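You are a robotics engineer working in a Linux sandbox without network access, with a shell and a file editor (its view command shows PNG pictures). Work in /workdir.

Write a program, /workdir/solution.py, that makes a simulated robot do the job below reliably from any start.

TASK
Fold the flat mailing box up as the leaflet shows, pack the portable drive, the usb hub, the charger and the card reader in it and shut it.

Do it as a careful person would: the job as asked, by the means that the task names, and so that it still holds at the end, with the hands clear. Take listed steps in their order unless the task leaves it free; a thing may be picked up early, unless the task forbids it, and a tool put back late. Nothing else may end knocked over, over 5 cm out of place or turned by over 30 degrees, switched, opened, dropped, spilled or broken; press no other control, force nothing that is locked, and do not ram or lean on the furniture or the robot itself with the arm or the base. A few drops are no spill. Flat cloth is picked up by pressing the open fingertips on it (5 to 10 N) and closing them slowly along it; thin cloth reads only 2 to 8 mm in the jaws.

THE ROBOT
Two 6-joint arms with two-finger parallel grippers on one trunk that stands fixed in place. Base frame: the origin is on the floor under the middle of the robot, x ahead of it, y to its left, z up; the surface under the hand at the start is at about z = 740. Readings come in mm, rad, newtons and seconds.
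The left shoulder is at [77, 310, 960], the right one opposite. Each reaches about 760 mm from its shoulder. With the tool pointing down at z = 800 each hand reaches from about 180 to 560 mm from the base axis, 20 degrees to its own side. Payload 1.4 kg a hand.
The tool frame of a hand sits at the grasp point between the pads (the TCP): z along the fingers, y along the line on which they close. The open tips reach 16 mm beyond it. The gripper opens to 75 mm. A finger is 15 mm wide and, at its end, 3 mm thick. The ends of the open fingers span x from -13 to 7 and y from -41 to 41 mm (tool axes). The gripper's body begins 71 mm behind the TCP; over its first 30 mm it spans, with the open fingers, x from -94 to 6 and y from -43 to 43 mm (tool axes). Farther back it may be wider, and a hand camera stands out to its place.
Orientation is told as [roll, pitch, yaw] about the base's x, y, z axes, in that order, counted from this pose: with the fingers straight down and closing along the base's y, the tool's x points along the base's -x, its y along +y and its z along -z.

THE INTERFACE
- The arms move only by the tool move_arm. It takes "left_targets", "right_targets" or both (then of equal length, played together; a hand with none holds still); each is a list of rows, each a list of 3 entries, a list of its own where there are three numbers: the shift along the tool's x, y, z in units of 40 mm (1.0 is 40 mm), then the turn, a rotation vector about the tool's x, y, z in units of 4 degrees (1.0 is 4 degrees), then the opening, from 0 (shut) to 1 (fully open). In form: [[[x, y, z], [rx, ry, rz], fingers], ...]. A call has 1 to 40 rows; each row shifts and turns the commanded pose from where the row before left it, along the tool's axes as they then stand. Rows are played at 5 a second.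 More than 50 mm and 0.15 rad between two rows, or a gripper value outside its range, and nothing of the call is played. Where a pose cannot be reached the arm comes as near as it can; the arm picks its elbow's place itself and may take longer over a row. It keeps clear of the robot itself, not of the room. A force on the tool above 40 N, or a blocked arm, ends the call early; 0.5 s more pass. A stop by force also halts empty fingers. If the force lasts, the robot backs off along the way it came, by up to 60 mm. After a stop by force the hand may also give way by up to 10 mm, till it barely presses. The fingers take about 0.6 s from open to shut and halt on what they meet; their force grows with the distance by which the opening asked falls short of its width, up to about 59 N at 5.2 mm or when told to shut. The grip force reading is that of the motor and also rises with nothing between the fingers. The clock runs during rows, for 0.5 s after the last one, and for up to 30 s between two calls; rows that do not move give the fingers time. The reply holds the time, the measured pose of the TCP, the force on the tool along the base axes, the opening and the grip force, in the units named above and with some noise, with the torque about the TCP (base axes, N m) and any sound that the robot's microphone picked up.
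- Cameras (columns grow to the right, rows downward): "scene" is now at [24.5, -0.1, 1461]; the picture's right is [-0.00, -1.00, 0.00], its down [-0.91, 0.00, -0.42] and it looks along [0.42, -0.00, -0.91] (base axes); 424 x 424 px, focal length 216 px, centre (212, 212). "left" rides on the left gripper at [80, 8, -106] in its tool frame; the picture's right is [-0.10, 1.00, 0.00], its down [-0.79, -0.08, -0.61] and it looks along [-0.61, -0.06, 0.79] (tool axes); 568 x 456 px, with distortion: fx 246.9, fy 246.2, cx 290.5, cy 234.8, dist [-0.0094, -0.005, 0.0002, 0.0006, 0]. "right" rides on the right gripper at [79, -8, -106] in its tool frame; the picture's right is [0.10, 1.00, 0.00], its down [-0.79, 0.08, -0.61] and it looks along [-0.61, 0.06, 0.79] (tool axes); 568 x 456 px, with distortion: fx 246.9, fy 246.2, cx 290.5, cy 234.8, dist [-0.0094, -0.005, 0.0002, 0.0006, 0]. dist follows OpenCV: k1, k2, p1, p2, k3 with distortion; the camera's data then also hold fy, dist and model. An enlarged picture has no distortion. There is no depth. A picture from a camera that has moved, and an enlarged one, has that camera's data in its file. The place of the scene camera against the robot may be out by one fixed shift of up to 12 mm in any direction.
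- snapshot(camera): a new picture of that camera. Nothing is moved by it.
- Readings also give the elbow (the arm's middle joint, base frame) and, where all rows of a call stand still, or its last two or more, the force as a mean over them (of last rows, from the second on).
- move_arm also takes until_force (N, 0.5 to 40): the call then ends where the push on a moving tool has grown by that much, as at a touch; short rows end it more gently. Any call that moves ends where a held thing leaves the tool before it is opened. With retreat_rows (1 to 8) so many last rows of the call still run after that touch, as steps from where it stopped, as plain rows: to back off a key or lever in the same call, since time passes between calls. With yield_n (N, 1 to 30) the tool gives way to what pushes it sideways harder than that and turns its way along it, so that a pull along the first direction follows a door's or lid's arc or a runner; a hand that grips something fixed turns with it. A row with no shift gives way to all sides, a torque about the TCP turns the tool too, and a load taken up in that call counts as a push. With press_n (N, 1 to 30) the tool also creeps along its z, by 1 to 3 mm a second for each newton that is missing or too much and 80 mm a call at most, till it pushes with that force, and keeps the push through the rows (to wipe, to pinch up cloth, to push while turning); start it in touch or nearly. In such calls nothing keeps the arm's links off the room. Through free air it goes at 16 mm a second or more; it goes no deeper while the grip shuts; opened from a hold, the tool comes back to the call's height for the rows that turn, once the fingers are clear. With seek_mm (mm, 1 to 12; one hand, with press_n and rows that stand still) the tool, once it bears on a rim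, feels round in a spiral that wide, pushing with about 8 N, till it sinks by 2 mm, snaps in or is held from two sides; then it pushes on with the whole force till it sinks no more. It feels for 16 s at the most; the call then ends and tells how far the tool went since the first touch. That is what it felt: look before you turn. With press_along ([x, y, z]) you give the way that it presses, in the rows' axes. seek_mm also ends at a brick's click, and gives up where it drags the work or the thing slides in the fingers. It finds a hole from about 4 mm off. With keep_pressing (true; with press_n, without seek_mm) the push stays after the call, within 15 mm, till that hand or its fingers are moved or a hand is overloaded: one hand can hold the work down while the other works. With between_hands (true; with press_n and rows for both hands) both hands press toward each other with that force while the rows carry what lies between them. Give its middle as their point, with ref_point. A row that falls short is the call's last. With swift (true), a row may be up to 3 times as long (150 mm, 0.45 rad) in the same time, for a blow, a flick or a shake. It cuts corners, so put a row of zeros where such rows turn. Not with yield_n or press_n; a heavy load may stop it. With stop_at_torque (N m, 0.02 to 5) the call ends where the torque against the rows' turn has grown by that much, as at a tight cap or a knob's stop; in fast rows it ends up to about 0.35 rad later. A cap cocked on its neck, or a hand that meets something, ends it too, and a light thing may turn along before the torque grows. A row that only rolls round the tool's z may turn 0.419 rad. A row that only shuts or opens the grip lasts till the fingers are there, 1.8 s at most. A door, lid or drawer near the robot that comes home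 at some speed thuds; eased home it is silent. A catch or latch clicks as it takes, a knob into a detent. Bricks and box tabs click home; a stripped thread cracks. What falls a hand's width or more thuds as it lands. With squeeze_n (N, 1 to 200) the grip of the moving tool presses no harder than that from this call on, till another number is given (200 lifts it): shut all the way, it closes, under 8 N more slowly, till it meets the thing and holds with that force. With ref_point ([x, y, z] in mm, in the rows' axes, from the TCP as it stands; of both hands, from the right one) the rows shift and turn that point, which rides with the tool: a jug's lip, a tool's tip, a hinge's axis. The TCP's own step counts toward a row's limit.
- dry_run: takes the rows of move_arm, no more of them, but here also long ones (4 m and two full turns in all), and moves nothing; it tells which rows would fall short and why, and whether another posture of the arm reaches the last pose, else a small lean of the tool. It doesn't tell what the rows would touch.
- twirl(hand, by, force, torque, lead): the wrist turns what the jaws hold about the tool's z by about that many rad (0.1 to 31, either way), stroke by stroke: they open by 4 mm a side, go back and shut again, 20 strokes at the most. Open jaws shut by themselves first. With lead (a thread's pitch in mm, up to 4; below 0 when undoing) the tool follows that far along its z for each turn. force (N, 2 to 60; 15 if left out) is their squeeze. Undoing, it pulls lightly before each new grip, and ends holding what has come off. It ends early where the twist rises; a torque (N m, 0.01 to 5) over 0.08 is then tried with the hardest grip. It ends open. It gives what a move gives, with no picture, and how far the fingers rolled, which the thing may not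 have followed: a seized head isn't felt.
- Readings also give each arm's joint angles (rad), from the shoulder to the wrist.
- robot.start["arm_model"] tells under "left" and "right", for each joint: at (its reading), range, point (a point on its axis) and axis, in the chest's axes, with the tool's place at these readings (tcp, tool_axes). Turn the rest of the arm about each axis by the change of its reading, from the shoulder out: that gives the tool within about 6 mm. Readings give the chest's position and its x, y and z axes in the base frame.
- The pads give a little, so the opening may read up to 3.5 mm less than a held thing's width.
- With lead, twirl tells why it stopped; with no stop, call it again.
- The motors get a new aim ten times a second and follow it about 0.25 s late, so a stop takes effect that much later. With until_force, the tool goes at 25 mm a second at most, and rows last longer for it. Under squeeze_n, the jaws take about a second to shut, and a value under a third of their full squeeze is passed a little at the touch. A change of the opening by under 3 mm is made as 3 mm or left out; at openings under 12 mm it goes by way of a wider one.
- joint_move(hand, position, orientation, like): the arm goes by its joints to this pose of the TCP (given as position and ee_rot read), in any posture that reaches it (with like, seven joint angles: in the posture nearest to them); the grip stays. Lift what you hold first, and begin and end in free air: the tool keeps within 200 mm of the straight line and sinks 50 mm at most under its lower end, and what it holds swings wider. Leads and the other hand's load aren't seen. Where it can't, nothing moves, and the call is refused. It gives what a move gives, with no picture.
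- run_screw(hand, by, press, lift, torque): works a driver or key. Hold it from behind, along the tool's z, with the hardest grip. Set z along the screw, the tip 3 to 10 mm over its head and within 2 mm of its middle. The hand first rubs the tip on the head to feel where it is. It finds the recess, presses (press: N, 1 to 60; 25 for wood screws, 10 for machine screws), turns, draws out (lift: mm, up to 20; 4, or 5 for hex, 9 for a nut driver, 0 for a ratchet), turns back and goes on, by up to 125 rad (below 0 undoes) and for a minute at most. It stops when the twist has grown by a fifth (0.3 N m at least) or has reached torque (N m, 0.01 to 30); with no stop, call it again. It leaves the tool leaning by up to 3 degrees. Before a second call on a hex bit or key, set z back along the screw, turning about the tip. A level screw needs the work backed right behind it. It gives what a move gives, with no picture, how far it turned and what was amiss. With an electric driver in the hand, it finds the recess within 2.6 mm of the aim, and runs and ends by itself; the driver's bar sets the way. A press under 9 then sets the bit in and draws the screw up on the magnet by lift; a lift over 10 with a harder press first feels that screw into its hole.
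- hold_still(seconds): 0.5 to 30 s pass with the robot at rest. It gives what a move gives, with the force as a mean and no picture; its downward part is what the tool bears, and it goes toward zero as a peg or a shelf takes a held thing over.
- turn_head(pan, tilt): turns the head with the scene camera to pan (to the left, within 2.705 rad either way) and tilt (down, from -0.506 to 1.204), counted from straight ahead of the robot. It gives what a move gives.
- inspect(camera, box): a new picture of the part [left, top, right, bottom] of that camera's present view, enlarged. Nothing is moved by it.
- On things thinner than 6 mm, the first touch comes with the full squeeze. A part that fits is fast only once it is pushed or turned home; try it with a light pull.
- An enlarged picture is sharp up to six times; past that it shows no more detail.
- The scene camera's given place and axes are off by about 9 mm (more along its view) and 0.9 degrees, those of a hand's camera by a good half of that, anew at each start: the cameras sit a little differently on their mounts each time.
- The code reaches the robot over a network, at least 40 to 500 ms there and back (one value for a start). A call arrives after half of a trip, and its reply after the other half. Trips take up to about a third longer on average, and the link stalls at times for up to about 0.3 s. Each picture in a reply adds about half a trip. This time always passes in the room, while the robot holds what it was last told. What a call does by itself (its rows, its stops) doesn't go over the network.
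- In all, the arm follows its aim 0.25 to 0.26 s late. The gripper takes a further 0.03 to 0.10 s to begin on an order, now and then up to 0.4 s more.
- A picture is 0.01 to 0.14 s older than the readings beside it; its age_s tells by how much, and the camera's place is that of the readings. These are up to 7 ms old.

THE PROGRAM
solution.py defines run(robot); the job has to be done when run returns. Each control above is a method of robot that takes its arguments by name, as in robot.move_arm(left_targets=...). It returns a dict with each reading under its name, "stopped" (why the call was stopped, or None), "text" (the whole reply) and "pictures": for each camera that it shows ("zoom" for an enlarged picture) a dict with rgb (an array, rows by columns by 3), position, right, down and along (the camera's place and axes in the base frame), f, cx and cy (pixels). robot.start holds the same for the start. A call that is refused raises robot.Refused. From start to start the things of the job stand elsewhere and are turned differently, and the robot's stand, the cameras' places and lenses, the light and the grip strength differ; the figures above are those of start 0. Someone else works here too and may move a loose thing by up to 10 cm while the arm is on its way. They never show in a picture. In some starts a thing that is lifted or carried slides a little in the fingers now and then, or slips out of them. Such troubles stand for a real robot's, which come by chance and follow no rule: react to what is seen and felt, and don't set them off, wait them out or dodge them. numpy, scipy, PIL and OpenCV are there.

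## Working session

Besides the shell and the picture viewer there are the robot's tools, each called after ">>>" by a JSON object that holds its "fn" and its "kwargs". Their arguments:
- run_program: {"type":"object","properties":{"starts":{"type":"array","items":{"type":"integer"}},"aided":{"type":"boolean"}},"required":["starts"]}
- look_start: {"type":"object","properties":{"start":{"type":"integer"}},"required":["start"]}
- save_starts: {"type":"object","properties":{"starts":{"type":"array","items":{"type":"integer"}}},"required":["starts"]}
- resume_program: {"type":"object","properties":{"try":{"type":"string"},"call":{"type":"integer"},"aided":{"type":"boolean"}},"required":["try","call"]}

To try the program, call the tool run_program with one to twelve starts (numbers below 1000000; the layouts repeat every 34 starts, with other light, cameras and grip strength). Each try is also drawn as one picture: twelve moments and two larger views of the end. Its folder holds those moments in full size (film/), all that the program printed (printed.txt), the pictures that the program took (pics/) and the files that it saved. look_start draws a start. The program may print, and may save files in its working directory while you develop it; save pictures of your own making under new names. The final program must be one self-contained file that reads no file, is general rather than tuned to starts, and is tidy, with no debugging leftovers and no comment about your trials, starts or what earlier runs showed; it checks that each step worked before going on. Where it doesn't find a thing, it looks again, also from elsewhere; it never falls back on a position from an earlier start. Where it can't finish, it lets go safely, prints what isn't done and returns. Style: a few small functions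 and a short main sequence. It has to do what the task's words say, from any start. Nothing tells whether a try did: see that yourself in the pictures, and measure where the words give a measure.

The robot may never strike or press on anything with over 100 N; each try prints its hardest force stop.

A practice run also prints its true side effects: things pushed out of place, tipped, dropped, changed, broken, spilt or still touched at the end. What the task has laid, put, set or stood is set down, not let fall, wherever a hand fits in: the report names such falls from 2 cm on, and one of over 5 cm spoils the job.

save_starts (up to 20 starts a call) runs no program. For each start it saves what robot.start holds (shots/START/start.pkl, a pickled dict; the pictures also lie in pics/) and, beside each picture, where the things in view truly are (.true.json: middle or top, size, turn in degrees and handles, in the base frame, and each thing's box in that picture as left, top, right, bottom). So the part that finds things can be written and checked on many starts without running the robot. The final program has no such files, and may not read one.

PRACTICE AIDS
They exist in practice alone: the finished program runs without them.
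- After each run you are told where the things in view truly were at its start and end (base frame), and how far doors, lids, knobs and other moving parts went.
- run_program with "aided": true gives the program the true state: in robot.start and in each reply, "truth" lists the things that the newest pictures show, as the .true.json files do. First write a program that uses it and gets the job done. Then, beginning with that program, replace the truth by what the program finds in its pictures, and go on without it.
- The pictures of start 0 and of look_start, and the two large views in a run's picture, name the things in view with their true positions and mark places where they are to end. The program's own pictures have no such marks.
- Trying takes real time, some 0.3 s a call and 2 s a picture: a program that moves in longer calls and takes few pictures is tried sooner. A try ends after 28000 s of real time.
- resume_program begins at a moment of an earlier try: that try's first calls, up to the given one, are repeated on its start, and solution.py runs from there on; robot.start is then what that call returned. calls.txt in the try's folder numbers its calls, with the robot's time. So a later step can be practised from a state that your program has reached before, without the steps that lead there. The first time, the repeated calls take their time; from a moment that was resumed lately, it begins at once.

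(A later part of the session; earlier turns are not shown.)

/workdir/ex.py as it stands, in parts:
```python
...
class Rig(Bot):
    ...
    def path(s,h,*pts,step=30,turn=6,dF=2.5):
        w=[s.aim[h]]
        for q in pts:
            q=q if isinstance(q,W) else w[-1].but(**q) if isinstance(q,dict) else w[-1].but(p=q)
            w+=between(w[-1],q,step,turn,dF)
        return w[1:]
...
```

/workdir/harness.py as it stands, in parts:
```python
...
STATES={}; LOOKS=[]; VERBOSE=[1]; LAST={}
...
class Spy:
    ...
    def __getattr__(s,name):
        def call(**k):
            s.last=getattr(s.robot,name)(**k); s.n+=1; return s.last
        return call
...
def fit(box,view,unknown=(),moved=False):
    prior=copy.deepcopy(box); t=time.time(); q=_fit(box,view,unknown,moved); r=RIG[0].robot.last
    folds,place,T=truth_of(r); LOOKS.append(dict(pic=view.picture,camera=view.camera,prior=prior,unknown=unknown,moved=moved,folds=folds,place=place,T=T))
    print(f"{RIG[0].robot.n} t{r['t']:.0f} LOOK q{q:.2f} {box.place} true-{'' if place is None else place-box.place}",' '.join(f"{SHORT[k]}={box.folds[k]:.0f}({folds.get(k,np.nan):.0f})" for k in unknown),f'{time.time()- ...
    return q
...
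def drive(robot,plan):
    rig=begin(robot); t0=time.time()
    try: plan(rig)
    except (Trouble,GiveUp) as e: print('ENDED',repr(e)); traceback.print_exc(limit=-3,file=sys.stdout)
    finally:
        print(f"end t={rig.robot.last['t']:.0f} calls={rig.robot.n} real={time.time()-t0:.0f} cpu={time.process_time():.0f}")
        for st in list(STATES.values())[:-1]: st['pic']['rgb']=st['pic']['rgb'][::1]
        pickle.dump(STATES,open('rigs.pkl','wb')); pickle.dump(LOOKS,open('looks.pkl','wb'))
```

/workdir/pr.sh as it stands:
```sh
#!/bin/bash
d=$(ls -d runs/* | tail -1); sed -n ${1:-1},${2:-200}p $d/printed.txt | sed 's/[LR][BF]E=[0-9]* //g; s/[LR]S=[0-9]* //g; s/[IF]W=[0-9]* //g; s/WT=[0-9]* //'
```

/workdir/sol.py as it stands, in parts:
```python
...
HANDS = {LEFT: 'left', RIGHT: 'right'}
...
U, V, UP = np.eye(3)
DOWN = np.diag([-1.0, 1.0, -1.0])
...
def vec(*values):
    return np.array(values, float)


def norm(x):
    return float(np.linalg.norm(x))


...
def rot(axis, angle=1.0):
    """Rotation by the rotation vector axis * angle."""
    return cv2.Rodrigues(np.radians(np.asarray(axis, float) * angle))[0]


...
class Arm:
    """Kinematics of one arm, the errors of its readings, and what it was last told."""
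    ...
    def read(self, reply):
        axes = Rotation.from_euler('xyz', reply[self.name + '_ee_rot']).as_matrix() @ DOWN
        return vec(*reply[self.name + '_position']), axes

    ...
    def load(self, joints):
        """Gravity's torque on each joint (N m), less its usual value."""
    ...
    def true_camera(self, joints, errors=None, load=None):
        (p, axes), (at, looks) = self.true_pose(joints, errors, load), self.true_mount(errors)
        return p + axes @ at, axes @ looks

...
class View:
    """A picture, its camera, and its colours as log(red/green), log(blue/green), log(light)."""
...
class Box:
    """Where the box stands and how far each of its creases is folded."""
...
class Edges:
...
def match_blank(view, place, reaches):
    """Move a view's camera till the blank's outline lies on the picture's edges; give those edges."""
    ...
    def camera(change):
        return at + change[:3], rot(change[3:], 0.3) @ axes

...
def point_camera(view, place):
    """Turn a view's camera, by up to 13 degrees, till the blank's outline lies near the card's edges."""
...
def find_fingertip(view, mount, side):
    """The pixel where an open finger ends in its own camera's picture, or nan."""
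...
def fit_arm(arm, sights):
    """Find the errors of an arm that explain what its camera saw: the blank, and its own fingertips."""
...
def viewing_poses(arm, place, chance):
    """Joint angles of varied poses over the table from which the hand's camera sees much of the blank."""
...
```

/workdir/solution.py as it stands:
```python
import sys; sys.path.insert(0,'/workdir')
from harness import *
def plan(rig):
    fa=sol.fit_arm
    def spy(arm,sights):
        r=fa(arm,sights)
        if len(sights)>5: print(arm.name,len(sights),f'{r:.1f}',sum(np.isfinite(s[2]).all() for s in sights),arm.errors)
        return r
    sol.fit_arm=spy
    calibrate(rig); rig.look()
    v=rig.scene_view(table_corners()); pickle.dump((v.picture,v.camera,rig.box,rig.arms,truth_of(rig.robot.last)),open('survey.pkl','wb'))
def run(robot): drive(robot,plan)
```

>>> {"fn": "run_program", "kwargs": {"starts": [0,7,10,13], "aided": true}}

```text
start 0: the program crashed; ended at 5 s after 4 calls; force stops 0; side effects: none; picture: runs/065_start0/film.png
truly, at the start (base frame, mm): flat mailing box middle [350.0, -32.0, 741.0], turned -90.0 degrees; portable drive middle [295.0, 263.0, 748.0], turned -107.0 degrees; flat mailing box inside top [352.0, -32.0, 743.0], turned -90.0 degrees; usb hub middle [529.0, 177.0, 749.0], turned -27.0 degrees; charger middle [278.0, -281.0, 750.0], turned 28.0 degrees; card reader middle [498.0, -258.0, 748.0], turned -143.0 degrees; key brush middle [245.0, 445.0, 781.0], turned -90.0 degrees; lens pen middle [245.0, 505.0, 773.0], turned -90.0 degrees; flat mailing box right side middle [350.0, -156.0, 741.0], turned to 0.0 degrees (shut 90.0, open 0.0); flat mailing box right front ear middle [253.0, -156.0, 741.0], turned to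 -0.0 degrees (shut 90.0, open 0.0); air bulb middle [245.0, 385.0, 784.0], turned -90.0 degrees; flat mailing box front wall middle [256.0, -32.0, 741.0], turned to -0.0 degrees (shut 90.0, open 0.0); flat mailing box wall top middle [230.0, -32.0, 741.0], turned to -0.0 degrees (shut 90.0, open 0.0); flat mailing box inner wall middle [205.0, -32.0, 741.0], turned to 0.0 degrees (shut 90.0, open 0.0); flat mailing box right back ear middle [444.0, -156.0, 741.0], turned to 0.0 degrees (shut 90.0, open 0.0); flat mailing box back wall middle [445.0, -32.0, 741.0], turned to -0.0 degrees (shut 90.0, open 0.0)
truly, at the end (base frame, mm): flat mailing box middle [350.0, -32.0, 741.0], turned -90.0 degrees; portable drive middle [295.0, 263.0, 748.0], turned -107.0 degrees; flat mailing box inside top [352.0, -32.0, 743.0], turned -90.0 degrees; usb hub middle [529.0, 177.0, 749.0], turned -27.0 degrees; charger middle [278.0, -281.0, 750.0], turned 28.0 degrees; card reader middle [498.0, -258.0, 748.0], turned -143.0 degrees; key brush middle [245.0, 445.0, 781.0], turned -90.0 degrees; air bulb middle [245.0, 385.0, 784.0], turned -90.0 degrees; lens pen middle [245.0, 505.0, 773.0], turned -90.0 degrees; purple cloth middle [446.0, 296.0, 760.0], its own corners [[392.0, 222.0, 742.0], [460.0, 269.0, 741.0], [571.0, 291.0, 741.0], [341.0, 377.0, 741.0]], 31% lying open; flat mailing box right front ear middle [253.0, -156.0, 741.0], turned to -0.0 degrees (shut 90.0, open 0.0); kit tray middle [426.0, 540.0, 753.0], turned -90.0 degrees; flat mailing box right side middle [350.0, -156.0, 741.0], turned to 0.0 degrees (shut 90.0, open 0.0); flat mailing box right back ear middle [444.0, -156.0, 741.0], turned to 0.0 degrees (shut 90.0, open 0.0); flat mailing box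 left front ear middle [254.0, 92.0, 741.0], turned to -0.0 degrees (shut 90.0, open 0.0); flat mailing box left side middle [351.0, 92.0, 741.0], turned to 0.0 degrees (shut 90.0, open 0.0)
truly, parts that move: flat mailing box right side turns from 90 (shut) to 0 (open) degrees: 0 at the start, 0 to 0 on the way, 0 at the end; flat mailing box right front ear turns from 90 (shut) to 0 (open) degrees: -0 at the start, -0 to -0 on the way, -0 at the end; flat mailing box front wall turns from 90 (shut) to 0 (open) degrees: -0 at the start, -0 to -0 on the way, -0 at the end; flat mailing box wall top turns from 90 (shut) to 0 (open) degrees: -0 at the start, -0 to -0 on the way, -0 at the end; flat mailing box inner wall turns from 90 (shut) to 0 (open) degrees: 0 at the start, 0 to 0 on the way, 0 at the end; flat mailing box right back ear turns from 90 (shut) to 0 (open) degrees: 0 at the start, 0 to 0 on the way, 0 at the end; flat mailing box back wall turns from 90 (shut) to 0 (open) degrees: -0 at the start, -0 to -0 on the way, -0 at the end; flat mailing box left front ear turns from 90 (shut) to 0 (open) degrees: -0 at the start, -0 to -0 on the way, -0 at the end
2 park:587 @350,-32,0 dri:295,263,8,y-107 hub:529,177,9,y-27 cha:278,-281,10,y28 rea:498,-258,8,y-143 
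Traceback (most recent call last):
  File "/workdir/harness.py", line 75, in drive
    try: plan(rig)
         ~~~~^^^^^
  File "solution.py", line 10, in plan
    calibrate(rig); rig.look()
    ~~~~~~~~~^^^^^
  File "/workdir/sol.py", line 818, in calibrate
    locate_blank(rig)
    ~~~~~~~~~~~~^^^^^
  File "/workdir/sol.py", line 808, in locate_blank
    rig.box.fit(view)
    ~~~~~~~~~~~^^^^^^
  File "/workdir/harness.py", line 56, in fit
    print(f"{RIG[0].robot.n} t{r['t']:.0f} LOOK q{q:.2f} {box.place} true-{'' if place is None else place-box.place}",' '.join(f"{SHORT[k]}={box.folds[k]:.0f}({folds.get(k,np.nan):.0f})" for k in unknown),f'{time.time()-t:.1f}s')
                               ~^^^^^
KeyError: 't'

During handling of the above exception, another exception occurred:

Traceback (most recent call last):
  File "solution.py", line 12, in run
    def run(robot): drive(robot,plan)
                    ~~~~~^^^^^^^^^^^^
  File "/workdir/harness.py", line 78, in drive
    print(f"end t={rig.robot.last['t']:.0f} calls={rig.robot.n} real={time.time()-t0:.0f} cpu={time.process_time():.0f}")
                   ~~~~~~~~~~~~~~^^^^^
KeyError: 't'

start 7: the program crashed; ended at 6 s after 4 calls; force stops 0; side effects: none; picture: runs/065_start7/film.png
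truly, at the start (base frame, mm): flat mailing box middle [451.0, -150.0, 741.0], turned -85.0 degrees; portable drive middle [338.0, 90.0, 748.0], turned 36.0 degrees; flat mailing box inside top [453.0, -150.0, 743.0], turned -85.0 degrees; usb hub middle [635.0, 104.0, 749.0], turned 156.0 degrees; charger middle [346.0, -340.0, 750.0], turned 169.0 degrees; card reader middle [501.0, -372.0, 748.0], turned -123.0 degrees; flat mailing box left front ear middle [344.0, -35.0, 741.0], turned to -0.0 degrees (shut 90.0, open 0.0); flat mailing box right front ear middle [365.0, -282.0, 741.0], turned to -0.0 degrees (shut 90.0, open 0.0); flat mailing box inner wall middle [306.0, -163.0, 741.0], turned to 0.0 degrees (shut 90.0, open 0.0); flat mailing box wall top middle [331.0, -161.0, 741.0], turned to -0.0 degrees (shut 90.0, open 0.0); flat mailing box front wall middle [357.0, -158.0, 741.0], turned to -0.0 degrees (shut 90.0, open 0.0); flat mailing box left side middle [440.0, -27.0, 741.0], turned to 0.0 degrees (shut 90.0, open 0.0); flat mailing box right side middle [462.0, -274.0, 741.0], turned to 0.0 degrees (shut 90.0, open 0.0); flat mailing box left back ear middle [534.0, -19.0, 741.0], turned to 0.0 degrees (shut 90.0, open 0.0); flat mailing box right back ear middle [555.0, -266.0, 741.0], turned to 0.0 degrees (shut 90.0, open 0.0); flat mailing box back wall middle [545.0, -142.0, 741.0], turned to -0.0 degrees (shut 90.0, open 0.0)
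truly, at the end (base frame, mm): flat mailing box middle [451.0, -150.0, 741.0], turned -85.0 degrees; portable drive middle [338.0, 90.0, 748.0], turned 36.0 degrees; flat mailing box inside top [453.0, -150.0, 743.0], turned -85.0 degrees; usb hub middle [635.0, 104.0, 749.0], turned 156.0 degrees; charger middle [346.0, -340.0, 750.0], turned 169.0 degrees; card reader middle [501.0, -372.0, 748.0], turned -123.0 degrees; key brush middle [295.0, 395.0, 781.0], turned -90.0 degrees; lens pen middle [295.0, 455.0, 773.0], turned -90.0 degrees; air bulb middle [295.0, 335.0, 784.0], turned -90.0 degrees; flat mailing box right front ear middle [365.0, -282.0, 741.0], turned to -0.0 degrees (shut 90.0, open 0.0); flat mailing box inner wall middle [306.0, -163.0, 741.0], turned to 0.0 degrees (shut 90.0, open 0.0); flat mailing box right side middle [462.0, -274.0, 741.0], turned to 0.0 degrees (shut 90.0, open 0.0); flat mailing box wall top middle [331.0, -161.0, 741.0], turned to -0.0 degrees (shut 90.0, open 0.0); flat mailing box front wall middle [357.0, -158.0, 741.0], turned to -0.0 degrees (shut 90.0, open 0.0); purple cloth middle [496.0, 246.0, 760.0], its own corners [[442.0, 172.0, 742.0], [510.0, 219.0, 741.0], [621.0, 241.0, 741.0], [391.0, 327.0, 741.0]], 31% lying open; kit tray middle [476.0, 490.0, 753.0], turned -90.0 degrees
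truly, parts that move: flat mailing box left front ear turns from 90 (shut) to 0 (open) degrees: -0 at the start, -0 to -0 on the way, -0 at the end; flat mailing box right front ear turns from 90 (shut) to 0 (open) degrees: -0 at the start, -0 to -0 on the way, -0 at the end; flat mailing box inner wall turns from 90 (shut) to 0 (open) degrees: 0 at the start, 0 to 0 on the way, 0 at the end; flat mailing box wall top turns from 90 (shut) to 0 (open) degrees: -0 at the start, -0 to -0 on the way, -0 at the end; flat mailing box front wall turns from 90 (shut) to 0 (open) degrees: -0 at the start, -0 to -0 on the way, -0 at the end; flat mailing box left side turns from 90 (shut) to 0 (open) degrees: 0 at the start, 0 to 0 on the way, 0 at the end; flat mailing box right side turns from 90 (shut) to 0 (open) degrees: 0 at the start, 0 to 0 on the way, 0 at the end; flat mailing box left back ear turns from 90 (shut) to 0 (open) degrees: 0 at the start, 0 to 0 on the way, 0 at the end
2 park:587 @451,-150,5 dri:338,90,8,y36 hub:635,104,9,y156 cha:346,-340,10,y169 rea:501,-372,8,y-123 
Traceback (most recent call last):
  File "/workdir/harness.py", line 75, in drive
    try: plan(rig)
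         ~~~~^^^^^
  File "solution.py", line 10, in plan
    calibrate(rig); rig.look()
    ~~~~~~~~~^^^^^
  File "/workdir/sol.py", line 818, in calibrate
    locate_blank(rig)
    ~~~~~~~~~~~~^^^^^
  File "/workdir/sol.py", line 808, in locate_blank
    rig.box.fit(view)
    ~~~~~~~~~~~^^^^^^
  File "/workdir/harness.py", line 56, in fit
    print(f"{RIG[0].robot.n} t{r['t']:.0f} LOOK q{q:.2f} {box.place} true-{'' if place is None else place-box.place}",' '.join(f"{SHORT[k]}={box.folds[k]:.0f}({folds.get(k,np.nan):.0f})" for k in unknown),f'{time.time()-t:.1f}s')
                               ~^^^^^
KeyError: 't'

During handling of the above exception, another exception occurred:

Traceback (most recent call last):
  File "solution.py", line 12, in run
    def run(robot): drive(robot,plan)
                    ~~~~~^^^^^^^^^^^^
  File "/workdir/harness.py", line 78, in drive
    print(f"end t={rig.robot.last['t']:.0f} calls={rig.robot.n} real={time.time()-t0:.0f} cpu={time.process_time():.0f}")
                   ~~~~~~~~~~~~~~^^^^^
KeyError: 't'

start 10: the program crashed; ended at 6 s after 4 calls; force stops 0; side effects: none; picture: runs/065_start10/film.png
truly, at the start (base frame, mm): flat mailing box middle [342.0, -123.0, 741.0], turned -63.0 degrees; portable drive middle [321.0, 105.0, 748.0], turned 22.0 degrees; flat mailing box inside top [344.0, -122.0, 743.0], turned -63.0 degrees; usb hub middle [197.0, 65.0, 749.0], turned -1.0 degrees; charger middle [240.0, -370.0, 750.0], turned -116.0 degrees; card reader middle [490.0, -347.0, 748.0], turned 153.0 degrees; flat mailing box left side middle [286.0, -12.0, 741.0], turned to 0.0 degrees (shut 90.0, open 0.0); flat mailing box left front ear middle [200.0, -56.0, 741.0], turned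 to -0.0 degrees (shut 90.0, open 0.0); flat mailing box left back ear middle [370.0, 30.0, 741.0], turned to 0.0 degrees (shut 90.0, open 0.0); flat mailing box right front ear middle [313.0, -277.0, 741.0], turned to -0.0 degrees (shut 90.0, open 0.0); flat mailing box wall top middle [235.0, -177.0, 741.0], turned to -0.0 degrees (shut 90.0, open 0.0); flat mailing box front wall middle [259.0, -165.0, 741.0], turned to -0.0 degrees (shut 90.0, open 0.0); flat mailing box inner wall middle [213.0, -189.0, 741.0], turned to 0.0 degrees (shut 90.0, open 0.0); flat mailing box right side middle [399.0, -233.0, 741.0], turned to 0.0 degrees (shut 90.0, open 0.0); flat mailing box back wall middle [426.0, -80.0, 741.0], turned to -0.0 degrees (shut 90.0, open 0.0); flat mailing box left lid wing middle [456.0, 64.0, 741.0], turned to 0.0 degrees (shut 90.0, open 0.0)
truly, at the end (base frame, mm): flat mailing box middle [342.0, -123.0, 741.0], turned -63.0 degrees; portable drive middle [321.0, 105.0, 748.0], turned 22.0 degrees; flat mailing box inside top [344.0, -122.0, 743.0], turned -63.0 degrees; usb hub middle [197.0, 65.0, 749.0], turned -1.0 degrees; charger middle [240.0, -370.0, 750.0], turned -116.0 degrees; card reader middle [490.0, -347.0, 748.0], turned 153.0 degrees; key brush middle [195.0, 395.0, 781.0], turned -90.0 degrees; lens pen middle [195.0, 455.0, 773.0], turned -90.0 degrees; air bulb middle [195.0, 335.0, 784.0], turned -90.0 degrees; flat mailing box right front ear middle [313.0, -277.0, 741.0], turned to -0.0 degrees (shut 90.0, open 0.0); kit tray middle [376.0, 490.0, 753.0], turned -90.0 degrees; purple cloth middle [396.0, 246.0, 760.0], its own corners [[342.0, 172.0, 742.0], [410.0, 220.0, 741.0], [521.0, 241.0, 741.0], [290.0,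 328.0, 741.0]], 31% lying open; flat mailing box inner wall middle [213.0, -189.0, 741.0], turned to 0.0 degrees (shut 90.0, open 0.0); flat mailing box wall top middle [235.0, -177.0, 741.0], turned to -0.0 degrees (shut 90.0, open 0.0); flat mailing box right side middle [399.0, -233.0, 741.0], turned to 0.0 degrees (shut 90.0, open 0.0); flat mailing box front wall middle [259.0, -165.0, 741.0], turned to -0.0 degrees (shut 90.0, open 0.0)
truly, parts that move: flat mailing box left side turns from 90 (shut) to 0 (open) degrees: 0 at the start, 0 to 0 on the way, 0 at the end; flat mailing box left front ear turns from 90 (shut) to 0 (open) degrees: -0 at the start, -0 to -0 on the way, -0 at the end; flat mailing box left back ear turns from 90 (shut) to 0 (open) degrees: 0 at the start, 0 to 0 on the way, 0 at the end; flat mailing box right front ear turns from 90 (shut) to 0 (open) degrees: -0 at the start, -0 to -0 on the way, -0 at the end; flat mailing box wall top turns from 90 (shut) to 0 (open) degrees: -0 at the start, -0 to -0 on the way, -0 at the end; flat mailing box front wall turns from 90 (shut) to 0 (open) degrees: -0 at the start, -0 to -0 on the way, -0 at the end; flat mailing box inner wall turns from 90 (shut) to 0 (open) degrees: 0 at the start, 0 to 0 on the way, 0 at the end; flat mailing box right side turns from 90 (shut) to 0 (open) degrees: 0 at the start, 0 to 0 on the way, 0 at the end
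2 park:587 @342,-123,27 dri:321,105,8,y22 hub:197,65,9,y-1 cha:240,-370,10,y-116 rea:490,-347,8,y153 
Traceback (most recent call last):
  File "/workdir/harness.py", line 75, in drive
    try: plan(rig)
         ~~~~^^^^^
  File "solution.py", line 10, in plan
    calibrate(rig); rig.look()
    ~~~~~~~~~^^^^^
  File "/workdir/sol.py", line 818, in calibrate
    locate_blank(rig)
    ~~~~~~~~~~~~^^^^^
  File "/workdir/sol.py", line 808, in locate_blank
    rig.box.fit(view)
    ~~~~~~~~~~~^^^^^^
  File "/workdir/harness.py", line 56, in fit
    print(f"{RIG[0].robot.n} t{r['t']:.0f} LOOK q{q:.2f} {box.place} true-{'' if place is None else place-box.place}",' '.join(f"{SHORT[k]}={box.folds[k]:.0f}({folds.get(k,np.nan):.0f})" for k in unknown),f'{time.time()-t:.1f}s')
                               ~^^^^^
KeyError: 't'

During handling of the above exception, another exception occurred:

Traceback (most recent call last):
  File "solution.py", line 12, in run
    def run(robot): drive(robot,plan)
                    ~~~~~^^^^^^^^^^^^
  File "/workdir/harness.py", line 78, in drive
    print(f"end t={rig.robot.last['t']:.0f} calls={rig.robot.n} real={time.time()-t0:.0f} cpu={time.process_time():.0f}")
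                   ~~~~~~~~~~~~~~^^^^^
KeyError: 't'

start 13: the program crashed; ended at 5 s after 4 calls; force stops 0; side effects: none; picture: runs/065_start13/film.png
truly, at the start (base frame, mm): flat mailing box middle [476.0, -56.0, 741.0], turned -113.0 degrees; portable drive middle [370.0, 134.0, 748.0], turned 114.0 degrees; flat mailing box inside top [477.0, -56.0, 743.0], turned -113.0 degrees; usb hub middle [629.0, 132.0, 749.0], turned -132.0 degrees; charger middle [471.0, -308.0, 750.0], turned -42.0 degrees; card reader middle [605.0, -327.0, 748.0], turned 110.0 degrees; key brush middle [345.0, 445.0, 781.0], turned -90.0 degrees; air bulb middle [345.0, 385.0, 784.0], turned -90.0 degrees; lens pen middle [345.0, 505.0, 773.0], turned -90.0 degrees; supply tester middle [270.0, -760.0, 751.0], turned -176.0 degrees; wide supply plug middle [126.0, -756.0, 745.0], turned 165.0 degrees; screwdriver middle [35.0, -760.0, 751.0], turned -178.0 degrees; purple cloth middle [546.0, 296.0, 760.0], its own corners [[492.0, 222.0, 742.0], [560.0, 270.0, 741.0], [671.0, 291.0, 741.0], [440.0, 378.0, 741.0]], 31% lying open; kit tray middle [526.0, 540.0, 753.0], turned -90.0 degrees; flat mailing box left front ear middle [435.0, 96.0, 741.0], turned to -0.0 degrees (shut 90.0, open 0.0)
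truly, at the end (base frame, mm): flat mailing box middle [476.0, -56.0, 741.0], turned -113.0 degrees; portable drive middle [370.0, 134.0, 748.0], turned 114.0 degrees; flat mailing box inside top [477.0, -56.0, 743.0], turned -113.0 degrees; usb hub middle [629.0, 132.0, 749.0], turned -132.0 degrees; charger middle [471.0, -308.0, 750.0], turned -42.0 degrees; card reader middle [605.0, -327.0, 748.0], turned 110.0 degrees; key brush middle [345.0, 445.0, 781.0], turned -90.0 degrees; air bulb middle [345.0, 385.0, 784.0], turned -90.0 degrees; lens pen middle [345.0, 505.0, 773.0], turned -90.0 degrees; flat mailing box right front ear middle [338.0, -132.0, 741.0], turned to -0.0 degrees (shut 90.0, open 0.0); flat mailing box right side middle [427.0, -170.0, 741.0], turned to 0.0 degrees (shut 90.0, open 0.0); purple cloth middle [546.0, 296.0, 760.0], its own corners [[492.0, 222.0, 742.0], [560.0, 270.0, 741.0], [671.0, 291.0, 741.0], [440.0, 378.0, 741.0]], 31% lying open; flat mailing box right back ear middle [514.0, -206.0, 741.0], turned to 0.0 degrees (shut 90.0, open 0.0); kit tray middle [526.0, 540.0, 753.0], turned -90.0 degrees; supply tester middle [270.0, -760.0, 751.0], turned -176.0 degrees; flat mailing box left front ear middle [435.0, 96.0, 741.0], turned to -0.0 degrees (shut 90.0, open 0.0)
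truly, parts that move: flat mailing box left front ear turns from 90 (shut) to 0 (open) degrees: -0 at the start, -0 to -0 on the way, -0 at the end; flat mailing box right front ear turns from 90 (shut) to 0 (open) degrees: -0 at the start, -0 to -0 on the way, -0 at the end; flat mailing box right side turns from 90 (shut) to 0 (open) degrees: 0 at the start, 0 to 0 on the way, 0 at the end; flat mailing box right back ear turns from 90 (shut) to 0 (open) degrees: 0 at the start, 0 to 0 on the way, 0 at the end
2 park:587 @476,-56,-23 dri:370,134,8,y114 hub:629,132,9,y-132 cha:471,-308,10,y-42 rea:605,-327,8,y110 
Traceback (most recent call last):
  File "/workdir/harness.py", line 75, in drive
    try: plan(rig)
         ~~~~^^^^^
  File "solution.py", line 10, in plan
    calibrate(rig); rig.look()
    ~~~~~~~~~^^^^^
  File "/workdir/sol.py", line 818, in calibrate
    locate_blank(rig)
    ~~~~~~~~~~~~^^^^^
  File "/workdir/sol.py", line 808, in locate_blank
    rig.box.fit(view)
    ~~~~~~~~~~~^^^^^^
  File "/workdir/harness.py", line 56, in fit
    print(f"{RIG[0].robot.n} t{r['t']:.0f} LOOK q{q:.2f} {box.place} true-{'' if place is None else place-box.place}",' '.join(f"{SHORT[k]}={box.folds[k]:.0f}({folds.get(k,np.nan):.0f})" for k in unknown),f'{time.time()-t:.1f}s')
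                               ~^^^^^
KeyError: 't'

During handling of the above exception, another exception occurred:

Traceback (most recent call last):
  File "solution.py", line 12, in run
    def run(robot): drive(robot,plan)
                    ~~~~~^^^^^^^^^^^^
  File "/workdir/harness.py", line 78, in drive
    print(f"end t={rig.robot.last['t']:.0f} calls={rig.robot.n} real={time.time()-t0:.0f} cpu={time.process_time():.0f}")
                   ~~~~~~~~~~~~~~^^^^^
KeyError: 't'
```

```bash
cd /workdir; python3 - <<'E'
p='harness.py'; s=open(p).read()
s=s.replace("s.last=getattr(s.robot,name)(**k); s.n+=1; return s.last","r=getattr(s.robot,name)(**k); s.n+=1; s.last=s.last|r; return r")
s=s.replace("        for st in list(STATES.values())[:-1]: st['pic']['rgb']=st['pic']['rgb'][::1]\n","")
s=s.replace("    except (Trouble,GiveUp) as e: print('ENDED',repr(e)); traceback.print_exc(limit=-3,file=sys.stdout)","    except Exception as e: print('ENDED',repr(e),[(f.name,f.lineno) for f in traceback.extract_tb(e.__traceback__)][1:])")
open(p,'w').write(s)
E
cat > fake2.py <<'E'
"""offline stand-in for the robot (ideal arms, still pictures)"""
import sys,pickle,runpy,os,numpy as np,cv2
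sys.path.insert(0,'/workdir')
from sol import *
class Fake:
    class Refused(Exception): pass
    def __init__(s,n=0):
        s.start=pickle.load(open(f'/workdir/shots/{n}/start.pkl','rb')); s.r={k:v for k,v in s.start.items() if k not in('pictures','truth')}; s.r.update(text='t:',stopped=None)
        s.P={h:[vec(*s.r[h+'_position']),Rotation.from_euler('xyz',s.r[h+'_ee_rot']).as_matrix()@DOWN] for h in('left','right')}
    def move_arm(s,**k):
        r=dict(s.r); n=0
        for h in s.P:
            rows=k.get(h+'_targets',[]); assert len(rows)<=40 and (not rows or n in(0,len(rows))); n=max(n,len(rows))
            for d,w,g in rows:
                p,R=s.P[h]; assert norm(d)*40<=50 and np.radians(norm(w)*4)<=0.15 and 0<=g<=1,(d,w)
                s.P[h]=[p+R@vec(*d)*40,R@rot(w,4)]; r[h+'_opening']=75*g
            r[h+'_position']=s.P[h][0].tolist(); r[h+'_ee_rot']=Rotation.from_matrix(s.P[h][1]@DOWN).as_euler('xyz').tolist()
        r['t']+=0.8+0.2*n; s.r=r; return r
    def joint_move(s,hand,position,orientation,like): return s.r
    def hold_still(s,seconds): s.r=dict(s.r,t=s.r['t']+seconds); return s.r
    def turn_head(s,pan,tilt): return s.r
    def snapshot(s,camera): return dict(pictures=s.start['pictures'])
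    def inspect(s,camera,box):
        p=dict(s.start['pictures'][camera]); k=424/(box[2]-box[0]); assert min(box)>=0 and max(box)<=424
        p.update(rgb=cv2.resize(p['rgb'][box[1]:box[3],box[0]:box[2]],(424,424),interpolation=cv2.INTER_CUBIC),f=p['f']*k,cx=(p['cx']-box[0])*k,cy=(p['cy']-box[1])*k)
        return dict(pictures={'zoom':p})
if __name__=='__main__':
    os.chdir('/workdir/tmp'); runpy.run_path('/workdir/solution.py')['run'](Fake(int(sys.argv[1]) if len(sys.argv)>1 else 0))
E
time python3 fake2.py 0
```

```text
4 t3 LOOK q0.58 [369.5 -31.2   0.3] true-  0.1s
7 t3 LOOK q0.58 [369.5 -31.2   0.3] true-  0.1s
10 t3 LOOK q0.58 [369.5 -31.2   0.3] true-  0.1s
13 t3 LOOK q0.58 [369.5 -31.2   0.3] true-  0.1s
ENDED GiveUp('finding the flat box') [('plan', 10), ('calibrate', 818), ('locate_blank', 813)]
end t=3 calls=13 real=1 cpu=2
real	0m1.907s
user	0m2.046s
sys	0m0.056s
```

```bash
cd /workdir; ls runs/007_start0/pics | head -5; cat > tv.py <<'E'
from harness import *
from PIL import Image
import json
def pic(path):
    j=json.load(open(path+'.json')); j['rgb']=np.array(Image.open(path+'.png').convert('RGB')); return j
sol.Box.fit=sys.modules['harness']._fit
for s in (0,9):
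    fs=sorted(glob.glob(f'runs/007_start{s}/pics/*.png'))
    z=View(pic([f for f in fs if 'zoom' in f][0][:-4])); D=pickle.load(open(f'runs/007_start{s}/cal.pkl','rb'))
    b=Box(D['box']+[3,-3,1]); print(b.fit(z),b.place,D['box']); at,ax=z.camera; e=match_blank(z,b.place,(10,6,3)); print(e and len(e.points),z.camera[0]-at)
    st=pickle.load(open(f'shots/{s}/start.pkl','rb'))
    for side in HANDS:
        arm=Arm(side,st); V,m0=D[HANDS[side]]; sights=[]; t=time.time()
        for v in V[:22]:
            view=View(v['pic']); view.camera=arm.true_camera(v['a'])
            if len(sights)<2: point_camera(view,D['box'])
            e=match_blank(view,D['box'],(20,12,6,3))
            if e:
                sights.append((v['a'],e,[find_fingertip(view,arm.mount,k) for k in HANDS]))
                if len(sights)<5: fit_arm(arm,sights)
        print(len(sights),sum(np.isfinite(s[2]).all() for s in sights),fit_arm(arm,sights),arm.errors,time.time()-t)
        print(pickle.load(open(f'cal{s}.pkl','rb'))[HANDS[side]].x)
        t=time.time(); viewing_poses(arm,D['box'],np.random.default_rng(2)); print(time.time()-t)
E
python3 tv.py
```

```text
000_left.json
000_left.png
000_right.json
000_right.png
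000_scene.json
0.7622935955551506 [370.  -32.2   0.2] [371.  -32.2   0.2]
305 [-2.2 -2.7 -0.7]
22 18 3.8147963624128787 [ 0.3  0.4  0.5 -8.  -0.9  4.1 -7.5  3.6  9.7 -0.  -1.4  0.1  3.   0.3 -3.  -0.2  0.1  0.3 -0.   0.1 -0.2  0.5  0.9  2.8] 2.4735589027404785
[ 0.3  0.5  0.6 -8.  -0.9  4.1 -7.3  3.4 10.4 -0.1 -1.5  0.1  3.8  0.4 -3.1 -0.1  0.1  0.3  0.   0.1 -0.2  0.4  1.   2.3]
0.029608488082885742
22 20 3.4065460719133105 [-0.2  0.5  0.8 -1.3  0.6  0.8 23.3  1.   7.4 -0.  -0.6  0.1 -3.8 -4.5 -0.9  0.3 -0.7  0.3  0.   0.   0.1  0.5  1.4  0.1] 2.4230904579162598
[-0.2  0.6  0.7 -1.2  0.6  0.8 22.7  1.2  7.1 -0.  -0.6  0.1 -4.3 -4.2 -0.9  0.3 -0.6  0.3 -0.   0.   0.   0.5  1.5  0.3]
0.02525949478149414
0.7388612746036455 [423.    9.8 -29.1] [422.   11.5 -29.3]
303 [-4.1 -9.6 12.3]
22 21 4.042408361464638 [  0.   -0.4   1.3   0.    0.2  -1.5  12.3 -14.8   2.1   0.1  -1.    0.   -0.6  -3.4   5.6   0.3  -0.4   0.3  -0.    0.1  -0.1   0.5   1.    1.7] 2.7029781341552734
[  0.   -0.1   0.9   0.3   0.2  -1.5  11.6 -14.3   2.3   0.   -1.1   0.   -0.6  -4.4   5.8   0.2  -0.3   0.2  -0.    0.1  -0.2   0.6   0.9   1.8]
0.02539229393005371
22 21 3.577804510099434 [-0.3 -1.   1.4  0.6  0.9  3.7 14.7 -8.7 -2.4 -0.7 -0.3  0.1 -2.1  1.1  7.7 -0.1 -0.2 -0.5 -0.   0.1  0.   0.4  0.7  1.7] 2.5644803047180176
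[-0.3 -0.6  1.3  0.3  0.8  3.8 13.4 -8.7  0.2 -0.7 -0.3  0.1 -1.6  1.8  7.6 -0.2 -0.3 -0.5 -0.   0.1  0.1  0.3  0.7  1.5]
0.025375843048095703
```

```bash
cd /workdir; cut -c1-175 runs/024_start0/printed.txt | head -70
```

```text
edge z0.9 r [  -3.1 -141.2    1.4] lag [ 3.1 -5.5 -0.5] F [  1 -13   2]  | 350,-32,741 y0 t0
52 r [ 16.1 -69.8  40.2] lag [-16.1 -59.5  -3.8] F [ 1  0 -1] RS=13 | 350,-32,741 y0 t0
rel r [  -3.9 -156.2   16.3] lag [3.9 1.5 3.7] F [ 0 -1  1] RS=13 | 350,-32,741 y0 t0
under r [  -1.6 -141.1    5.3] lag [ 1.6 -3.6 -2.4] F [ 1 -4  1] RS=13 | 350,-32,741 y0 t0
70 r [  -0.3 -111.4   39. ] lag [ 0.3 -4.4 -4.9] F [ 0 -4  1] RS=74 | 350,-32,741 y0 t0
over r [ -0.5 -69.5  17.6] lag [ 0.5  2.  -3.5] F [-1 -7 23] RBE=-48 RFE=-48 RS=153 | 350,-32,741 y0 t0
rel r [  -0.4 -111.4   59.5] lag [0.4 1.4 0.5] F [0 1 0] RBE=-36 RFE=-36 RS=83 | 350,-32,741 y0 t0
edge z-0.0 l [ -0.8 141.   -0.1] lag [0.8 5.7 0. ] F [ 0 14  5] RBE=-36 RFE=-36 RS=83 | 350,-32,741 y0 t0
52 l [ -0.8 132.3  26.2] lag [ 0.8 -3.   9.2] F [-1 12  1] LS=35 RBE=-36 RFE=-36 RS=83 | 350,-32,741 y0 t0
rel l [ -0.2 154.   18.7] lag [0.2 0.7 1.3] F [ 1 -1 -1] LS=13 RBE=-36 RFE=-36 RS=83 | 350,-32,741 y0 t0
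under l [ -0.3 141.2   3.8] lag [ 0.3  3.5 -1.8] F [-3  4  1] LS=13 RBE=-36 RFE=-36 RS=83 | 350,-32,741 y0 t0
70 l [ -0.1 112.   38.5] lag [ 0.1  3.8 -4.3] F [1 3 1] LS=73 RBE=-36 RFE=-36 RS=83 | 350,-32,741 y0 t0
over l [ 0.5 65.6 15. ] lag [-0.5  1.9 -0.8] F [-2 10 24] LBE=-74 LFE=-74 LS=161 RBE=-36 RFE=-36 RS=83 | 351,-32,741 y0 t0
rel l [ -1.8 110.8  59.1] lag [ 1.8 -0.8  0.9] F [ 2  0 -1] LBE=-37 LFE=-37 LS=84 RBE=-36 RFE=-36 RS=83 | 351,-32,741 y0 t0
EARS
grip 2.1 l [ -1.3 103.3  20.9] lag [1.3 0.6 2.3] F [1 0 3] LBE=-37 LFE=-37 LS=83 RBE=-36 RFE=-36 RS=83 | 351,-32,741 y0 t0
down r [ 107.7 -109.5   41.7] lag [ -5.2  -2.9 -15.7] F [-2 -1  6] LBE=-37 LFE=-37 LS=84 RBE=-31 RS=80 | 351,-33,742 y0 t0
fork r [104.1 -98.8  24.8] lag [-1.3 -1.6  2.9] F [ 0 -1  0] LBE=-37 LFE=-37 LS=84 RBE=-28 RS=81 | 351,-33,742 y0 t0
ear143 r [ 29.7 -94.   25.1] lag [10.5  9.7  4.8] F [2 1 0] LBE=-37 LFE=-37 LS=84 RBE=-28 RFE=-35 RS=81 | 351,-33,742 y0 t0
rel r [ 75.5 -72.   78.1] lag [ 1.3  0.4 -1.3] F [ 0  0 -1] LBE=-37 LFE=-37 LS=84 RBE=-28 RS=81 | 351,-33,742 y0 t0
down r [ 91.5 -92.9  28.4] lag [-3.8 -2.9 -2.5] F [0 0 2] LBE=-37 LFE=-37 LS=84 RBE=-32 RS=80 | 351,-33,742 y0 t0
130 r [ 64.8 -87.   28.7] lag [-18.4  -4.7  -2.5] F [3 0 0] LBE=-37 LFE=-37 LS=84 RBE=-41 RS=82 | 346,-31,742 y-2 t0
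flat 0.0 r [  33.9 -102.1   24.7] lag [ 0.4 -0.1  0.7] F [ 1  1 -1] LBE=-37 LFE=-37 LS=84 RBE=-35 RFE=-32 RS=80 | 348,-33,742 y-1 t0
rel r [ 76.9 -89.6  66.5] lag [ 0.1  0.3 -0. ] F [1 0 0] LBE=-37 LFE=-37 LS=83 RBE=-29 RS=73 | 351,-37,743 y-1 t1
down r [-114.4 -112.7   42.9] lag [  0.2  -2.2 -17.2] F [-1 -3 26] LBE=-37 LFE=-37 LS=83 RFE=-24 RS=78 | 351,-37,742 y-1 t0
fork r [-122.1 -124.1   28.8] lag [ 7.4 25.3 -0.8] F [ 1 -5  7] BW=-1 FW=1 LBE=-37 LFE=-33 LS=84 RFE=-3 RS=40 | 348,-31,742 y-2 t1
ear78 r [-72.6 -55.6  32.5] lag [-5.4 -4.1  0.9] F [ 1 -1  0] FW=1 LBE=-37 LFE=-33 LS=86 RBE=-12 RFE=-10 RS=66 | 351,-21,742 y0 t0
rel r [-105.6  -74.    77.2] lag [ 0.8 -2.1 -1.1] F [ 0  0 -2] FW=1 LBE=-37 LFE=-33 LS=86 RFE=-11 RS=66 | 352,-22,742 y0 t0
down r [-99.4 -84.9  29.4] lag [3.7 1.  0.6] F [-1 -1  1] FW=1 LBE=-37 LFE=-33 LS=86 RBE=-12 RFE=-11 RS=67 | 352,-22,742 y0 t0
fork r [-86.4 -73.5  33.4] lag [-0.4 -2.3 -2.2] F [-1 -1 -1] FW=1 LBE=-37 LFE=-33 LS=86 RBE=-12 RFE=-11 RS=67 | 352,-22,742 y0 t0
ear158 r [-33.8 -95.5  27.2] lag [-1.9  3.3  1.7] F [0 0 1] FW=1 LBE=-37 LFE=-33 LS=85 RBE=-11 RFE=-10 RS=66 | 352,-24,742 y0 t0
rel r [-72.3 -69.3  77.4] lag [ 0.6 -1.4 -0.5] F [0 1 0] FW=1 LBE=-37 LFE=-33 LS=85 RBE=-11 RFE=-10 RS=66 | 352,-24,742 y0 t0
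grip 2.1 r [ -0.9 -99.6  22.9] lag [ 0.9 -4.3  0.3] F [0 0 4] FW=1 LBE=-37 LFE=-33 LS=85 RBE=-19 RFE=-17 RS=83 | 353,-27,742 y0 t0
down l [101.3 112.7  26.5] lag [ 1.1 -0.3 -0.5] F [ 0 -1  0] FW=1 LBE=-32 LS=81 RBE=-19 RFE=-17 RS=83 | 352,-27,742 y0 t0
fork l [104.  102.3  28.2] lag [-1.1 -1.9 -0.5] F [0 1 0] FW=1 LBE=2 LS=82 RBE=-19 RFE=-17 RS=83 | 352,-27,741 y0 t0
ear143 l [38.8 90.7 28.2] lag [ 1.4 -6.4  1.8] F [ 1 -1  0] FW=1 LBE=149 LFE=-34 LS=81 RBE=-19 RFE=-17 RS=83 | 352,-27,742 y0 t0
rel l [76.9 73.1 75.4] lag [-0.1 -1.5  1.4] F [-1  0 -1] FW=1 LBE=76 LS=80 RBE=-19 RFE=-17 RS=83 | 352,-27,742 y0 t0
down l [85.1 94.2 25.7] lag [2.7 1.6 0.2] F [-1  0  0] FW=1 LBE=76 LS=80 RBE=-19 RFE=-17 RS=83 | 352,-27,742 y0 t0
130 l [50.6 92.7 26.4] lag [-4.2 -1.  -0.2] F [ 3 -2 -1] FW=1 LBE=128 LFE=-33 LS=80 RBE=-19 RFE=-17 RS=83 | 352,-27,742 y0 t0
flat 4.8 l [ 46.7 101.8  26.1] lag [-12.4   0.4  -0.8] F [ 3 -1  0] FW=1 LBE=172 LFE=-33 LS=84 RBE=-19 RFE=-17 RS=83 | 351,-27,741 y0 t0
rel l [77.3 90.4 65.1] lag [-0.3 -1.   1.4] F [-1  0  0] FW=1 LBE=92 LS=81 RBE=-19 RFE=-17 RS=83 | 351,-27,742 y0 t0
down l [-115.5  116.8   24.8] lag [ 1.3 -1.9  0.9] F [0 0 1] FW=1 LBE=92 LFE=-33 LS=82 RBE=-19 RFE=-17 RS=83 | 351,-27,741 y0 t0
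fork l [-118.5  102.6   24.8] lag [ 3.8 -3.9  3.2] F [0 0 1] FW=1 LBE=92 LS=80 RBE=-19 RFE=-17 RS=83 | 351,-27,742 y0 t0
ear78 l [-78.   58.9  30.9] lag [-0.   0.8  2.6] F [0 0 0] FW=1 LBE=92 LFE=78 LS=82 RBE=-19 RFE=-17 RS=83 | 352,-27,742 y0 t0
rel l [-104.9   75.7   78.8] lag [ 0.1  0.4 -2.6] F [ 0  0 -1] FW=1 LBE=92 LFE=37 LS=82 RBE=-19 RFE=-17 RS=83 | 352,-27,741 y0 t0
down l [-97.4  86.6  29.8] lag [ 1.6 -2.7  0.2] F [-1  1  1] FW=1 LBE=92 LFE=37 LS=82 RBE=-19 RFE=-17 RS=83 | 352,-27,741 y0 t0
fork l [-86.8  77.4  32.2] lag [ 0.  -1.5 -1. ] F [0 1 0] FW=1 LBE=92 LFE=56 LS=82 RBE=-19 RFE=-17 RS=83 | 352,-27,741 y0 t0
ear158 l [-36.6  96.7  27.3] lag [ 0.9 -4.5  1.6] F [ 0 -1  0] FW=1 LBE=92 LFE=158 LS=76 RBE=-19 RFE=-17 RS=83 | 352,-28,741 y0 t0
rel l [-70.5  72.3  77.5] lag [-1.1 -1.6 -0.6] F [-2  1 -2] FW=1 LBE=92 LFE=83 LS=75 RBE=-19 RFE=-17 RS=83 | 352,-28,741 y0 t0
```

```bash
cd /workdir; cut -c1-200 runs/026_start0/printed.txt | head -12 | sed 's/L[FB]E=[0-9]* //g; s/R[FB]E=[0-9]* //g; s/[LR]S=[0-9]* //g'; echo; for r in 033 037 038; do cut -c1-200 runs/${r}_start0/printed.txt | grep -v resync | sed 's/L[FB]E=[0-9]* //g; s/R[FB]E=[0-9]* //g; s/[LR]S=[0-9]* //g'; echo; done
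```

```text
resync right [ 0.2 -0.6 -0.4] [-0.   0.1 -0.1]
resync left [-0.4 -0.4  0.1] [ 0.1 -0.  -0.1]
edge z1.7 r [-150.4  -91.4    4.1] lag [-1.2 -5.6 -1.1] F [ -2 -10  -1] FW=1 | 352,-28,741 y-1 t0
(10, 0) r [-149.2  -89.4   18.8] lag [-1.2 -7.6 -1.9] F [ -3 -10  -4] FW=12 WT=2 | 352,-28,741 y-2 t0
(25, 0) r [-143.   -87.6   38. ] lag [-1.2 -9.4 -1.2] F [-2 -9 -3] FW=27 IW=2 WT=3 | 351,-27,741 y-2 t0
(40, 0) r [-129.   -87.4   56.3] lag [-3.9 -9.6 -1.9] F [ -3 -10  -3] FW=43 IW=3 WT=4 | 351,-27,741 y-2 t0
(55, 3) r [-108.4  -87.7   70.4] lag [-7.7 -9.3 -1. ] F [ -4 -11  -3] FW=62 IW=3 WT=4 | 351,-27,741 y-2 t0
(70, 6) r [-87.5 -88.3  76.8] lag [-8.3 -8.7  2.3] F [ -3 -10  -4] FW=78 IW=3 WT=4 | 351,-27,741 y-2 t0
(85, 10) r [-68.4 -88.8  77.8] lag [-4.5 -8.2  4.9] F [ -5 -10  -3] FW=91 IW=4 WT=6 | 352,-27,741 y-2 t0
(94, 20) r [ -5.6 -39.1  94.1] lag [-49.6 -57.9 -14. ] F [ 1 -1  1] FW=46 | 352,-27,741 y-2 t0
rel r [-113.9 -116.1   71.2] lag [1.9 1.1 0.6] F [ 1  1 -1] FW=46 | 352,-27,741 y-2 t0
ROLL

ROLL
behind r [-148.6  -58.3   66.8] lag [0.  3.3 1.9] F [ 0 -1  0] FW=46 | 352,-28,741 y-2 t0
edge r [-28.2 -57.9  70. ] lag [-3.3  2.9  3.9] F [-5 -1  5] FW=93 IW=13 WT=44 | 352,-28,741 y-2 t0
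press r [-41.3 -58.4  49.7] lag [ 2.4  3.4 -4.9] F [ 0 -1 17] FW=92 IW=13 WT=70 | 352,-28,741 y-2 t0
rel r [-108.6  -55.4  104.2] lag [-1.4  0.4  0.8] F [ 1  1 -1] FW=52 IW=2 WT=35 | 352,-28,741 y-2 t0
behind r [-117.2  -70.7   79. ] lag [0.6 0.7 1.2] F [0 0 1] FW=52 IW=2 WT=35 | 352,-28,741 y-2 t0
th45 r41 f4.0 r [-40.1 -70.1  75.4] lag [-4.9  0.1  2.9] F [-2 -1  1] FW=90 IW=4 WT=47 | 352,-28,741 y-2 t0
th60 r42 f4.0 r [-32.5 -70.7  66.9] lag [-3.8  0.7  0.7] F [-2  0  2] FW=91 IW=7 WT=56 | 352,-28,741 y-2 t0
th71 r41 f5.0 r [-30.3 -70.5  59.7] lag [-1.5  0.5 -1.7] F [-3 -1  5] FW=91 IW=14 WT=61 | 352,-28,741 y-2 t0
th83 r40 f5.0 r [-29.5 -70.6  50.9] lag [-0.8  0.6  0.2] F [0 0 5] FW=91 IW=14 WT=74 | 352,-28,741 y-2 t0
th95 r39 f5.0 r [-30.6 -70.1  43. ] lag [ 0.1  0.1 -0.3] F [-1  1  6] FW=91 IW=13 WT=85 | 352,-28,741 y-2 t0
th108 r37 f5.0 r [-33.9 -69.9  34.6] lag [ 1.1 -0.1  0.7] F [2 0 6] FW=90 IW=14 WT=98 | 352,-28,741 y-2 t0
th120 r36 f5.0 r [-37.8 -70.5  28.2] lag [ 0.5  0.5 -0.5] F [2 0 7] FW=90 IW=26 WT=98 | 352,-28,741 y-2 t0
th134 r35 f5.0 r [-43.4 -70.7  21.9] lag [1.  0.7 0.3] F [ 3 -1  6] FW=91 IW=40 WT=99 | 352,-28,741 y-2 t0
th149 r35 f5.0 r [-51.1 -70.9  16.8] lag [2.1 0.9 0.4] F [ 5 -1  6] FW=90 IW=56 WT=98 | 352,-28,741 y-2 t0
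level r [-52.6 -71.1  16.9] lag [ 1.5  0.2 -0.2] F [7 1 0] FW=90 IW=58 WT=98 | 352,-28,741 y-2 t0
40 o40.8 f2.5 r [-54.8 -71.3  17.3] lag [ 3.7  0.4 -0.6] F [4 2 1] FW=89 IW=61 WT=97 | 352,-28,741 y-3 t0
30 o30.0 f1.7 r [-54.6 -70.8  18.8] lag [ 3.5 -0.1 -2.1] F [3 0 0] FW=88 IW=60 WT=97 | 351,-28,741 y-3 t0
24 o24.3 f1.6 r [-51.1 -70.9  19.8] lag [ 0.   0.1 -3.1] F [0 0 4] FW=88 IW=56 WT=97 | 351,-28,741 y-3 t0
20 o19.8 f22.0 r [-52.6 -70.7  19.8] lag [ 1.5 -0.2 -3.1] F [-2  0  2] FW=89 IW=63 WT=96 | 351,-28,741 y-3 t0
16 o19.2 f31.7 r [-54.2 -70.9  19.8] lag [ 3.1 -0.  -3.1] F [-4 -2  4] FW=90 IW=68 WT=91 | 351,-28,741 y-3 t0
12 o18.0 f56.9 r [-56.  -71.3  20. ] lag [ 4.9  0.4 -3.2] F [-6 -2  4] FW=90 IW=75 WT=86 | 351,-28,741 y-3 t0
8 o17.7 f55.2 r [-57.5 -71.7  20. ] lag [ 6.4  0.9 -3.2] F [-6 -2  3] FW=90 IW=77 WT=84 | 352,-28,741 y-3 t0
4 o17.4 f51.8 r [-58.8 -72.5  19.8] lag [ 7.7  1.6 -3.1] F [-7 -1  3] FW=91 IW=81 WT=82 | 352,-29,741 y-3 t0
open r [-58.7 -72.4  20.9] lag [ 7.6  1.5 -4.2] F [1 0 1] FW=87 IW=81 WT=70 | 353,-29,741 y-2 t0
rel r [-49.7 -70.6  89.3] lag [-1.4 -0.3 -2.5] F [ 0  0 -1] FW=52 IW=55 WT=56 | 353,-29,741 y-2 t0

 o8.7 f20.6 r [-69.3 -70.3   9. ] lag [ 0.5  0.3 -2. ] F [1 1 6] FW=90 IW=112 WT=68 | 352,-29,741 y-3 t0
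12 o8.7 f20.6 r [-69.4 -70.7   8.3] lag [ 0.6  0.7 -1.3] F [ 1  1 10] FW=90 IW=112 WT=68 | 352,-29,741 y-3 t0
18 o8.7 f20.6 r [-69.9 -70.6   7.8] lag [ 1.1  0.6 -0.8] F [ 1  0 15] FW=90 IW=111 WT=69 | 352,-29,741 y-3 t0
24 o9.0 f21.6 r [-70.1 -70.2   6.9] lag [1.3 0.2 0.1] F [ 1  0 21] FW=90 IW=105 WT=75 | 352,-29,741 y-3 t0
28 o9.0 f21.2 r [-70.6 -70.3   6.2] lag [1.8 0.3 0.8] F [ 1 -1 24] FW=90 IW=101 WT=79 | 352,-29,741 y-3 t0
TEXT ['heard: click, click']
28 o9.3 f13.2 r [-70.3 -70.2   2.8] lag [1.5 0.2 4.2] F [ 0  0 23] FW=90 IW=99 WT=81 | 352,-29,741 y-3 t0 heard:click, click
0 o9.3 f13.4 r [-69.3 -71.2   4.8] lag [0.5 1.2 2.2] F [ 0  1 -3] FW=90 IW=99 WT=81 | 352,-29,741 y-3 t0
open o19.2 f0.1 r [-71.7 -71.9   5.4] lag [2.9 1.9 1.6] F [0 0 0] FW=89 IW=98 WT=81 | 352,-29,741 y-3 t0
open o60.0 f0.2 r [-71.1 -71.6   5.3] lag [2.3 1.6 1.7] F [ 1  0 -2] FW=89 IW=98 WT=81 | 352,-29,741 y-3 t0
rel r [-67.8 -70.9  79. ] lag [-1.   0.9 -2. ] F [-1  0 -1] FW=89 IW=98 WT=81 | 352,-29,741 y-3 t0

4 r [-66.9 -39.9  49.5] lag [-1.1 -0.1 -1.5] F [1 0 7] FW=89 IW=98 WT=81 | 352,-29,741 y-3 t0
8 r [-66.7 -40.   49.1] lag [-1.3 -0.  -1.1] F [ 0  0 12] FW=89 IW=98 WT=81 | 352,-29,741 y-3 t0
12 r [-67.  -39.5  48.7] lag [-1.  -0.5 -0.7] F [ 1  0 15] FW=89 IW=98 WT=81 | 352,-29,741 y-3 t0
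18 r [-66.2 -40.1  47.7] lag [-1.8  0.1  0.3] F [ 0 -1 19] FW=90 IW=94 WT=85 | 352,-29,741 y-3 t0
25 r [-65.8 -40.6  46. ] lag [-2.2  0.6  2. ] F [ 1  0 25] FW=90 IW=88 WT=91 | 352,-29,741 y-3 t0
rel r [-68.7 -40.   69.1] lag [ 0.7 -0.   0.9] F [ 0  0 -1] FW=89 IW=87 WT=92 | 352,-29,741 y-3 t0
park r [ -77.2 -364.1  229.4] lag [0. 0. 0.] F [ 2 -1  1] FW=89 WT=92 | 352,-29,741 y-3 t0
```

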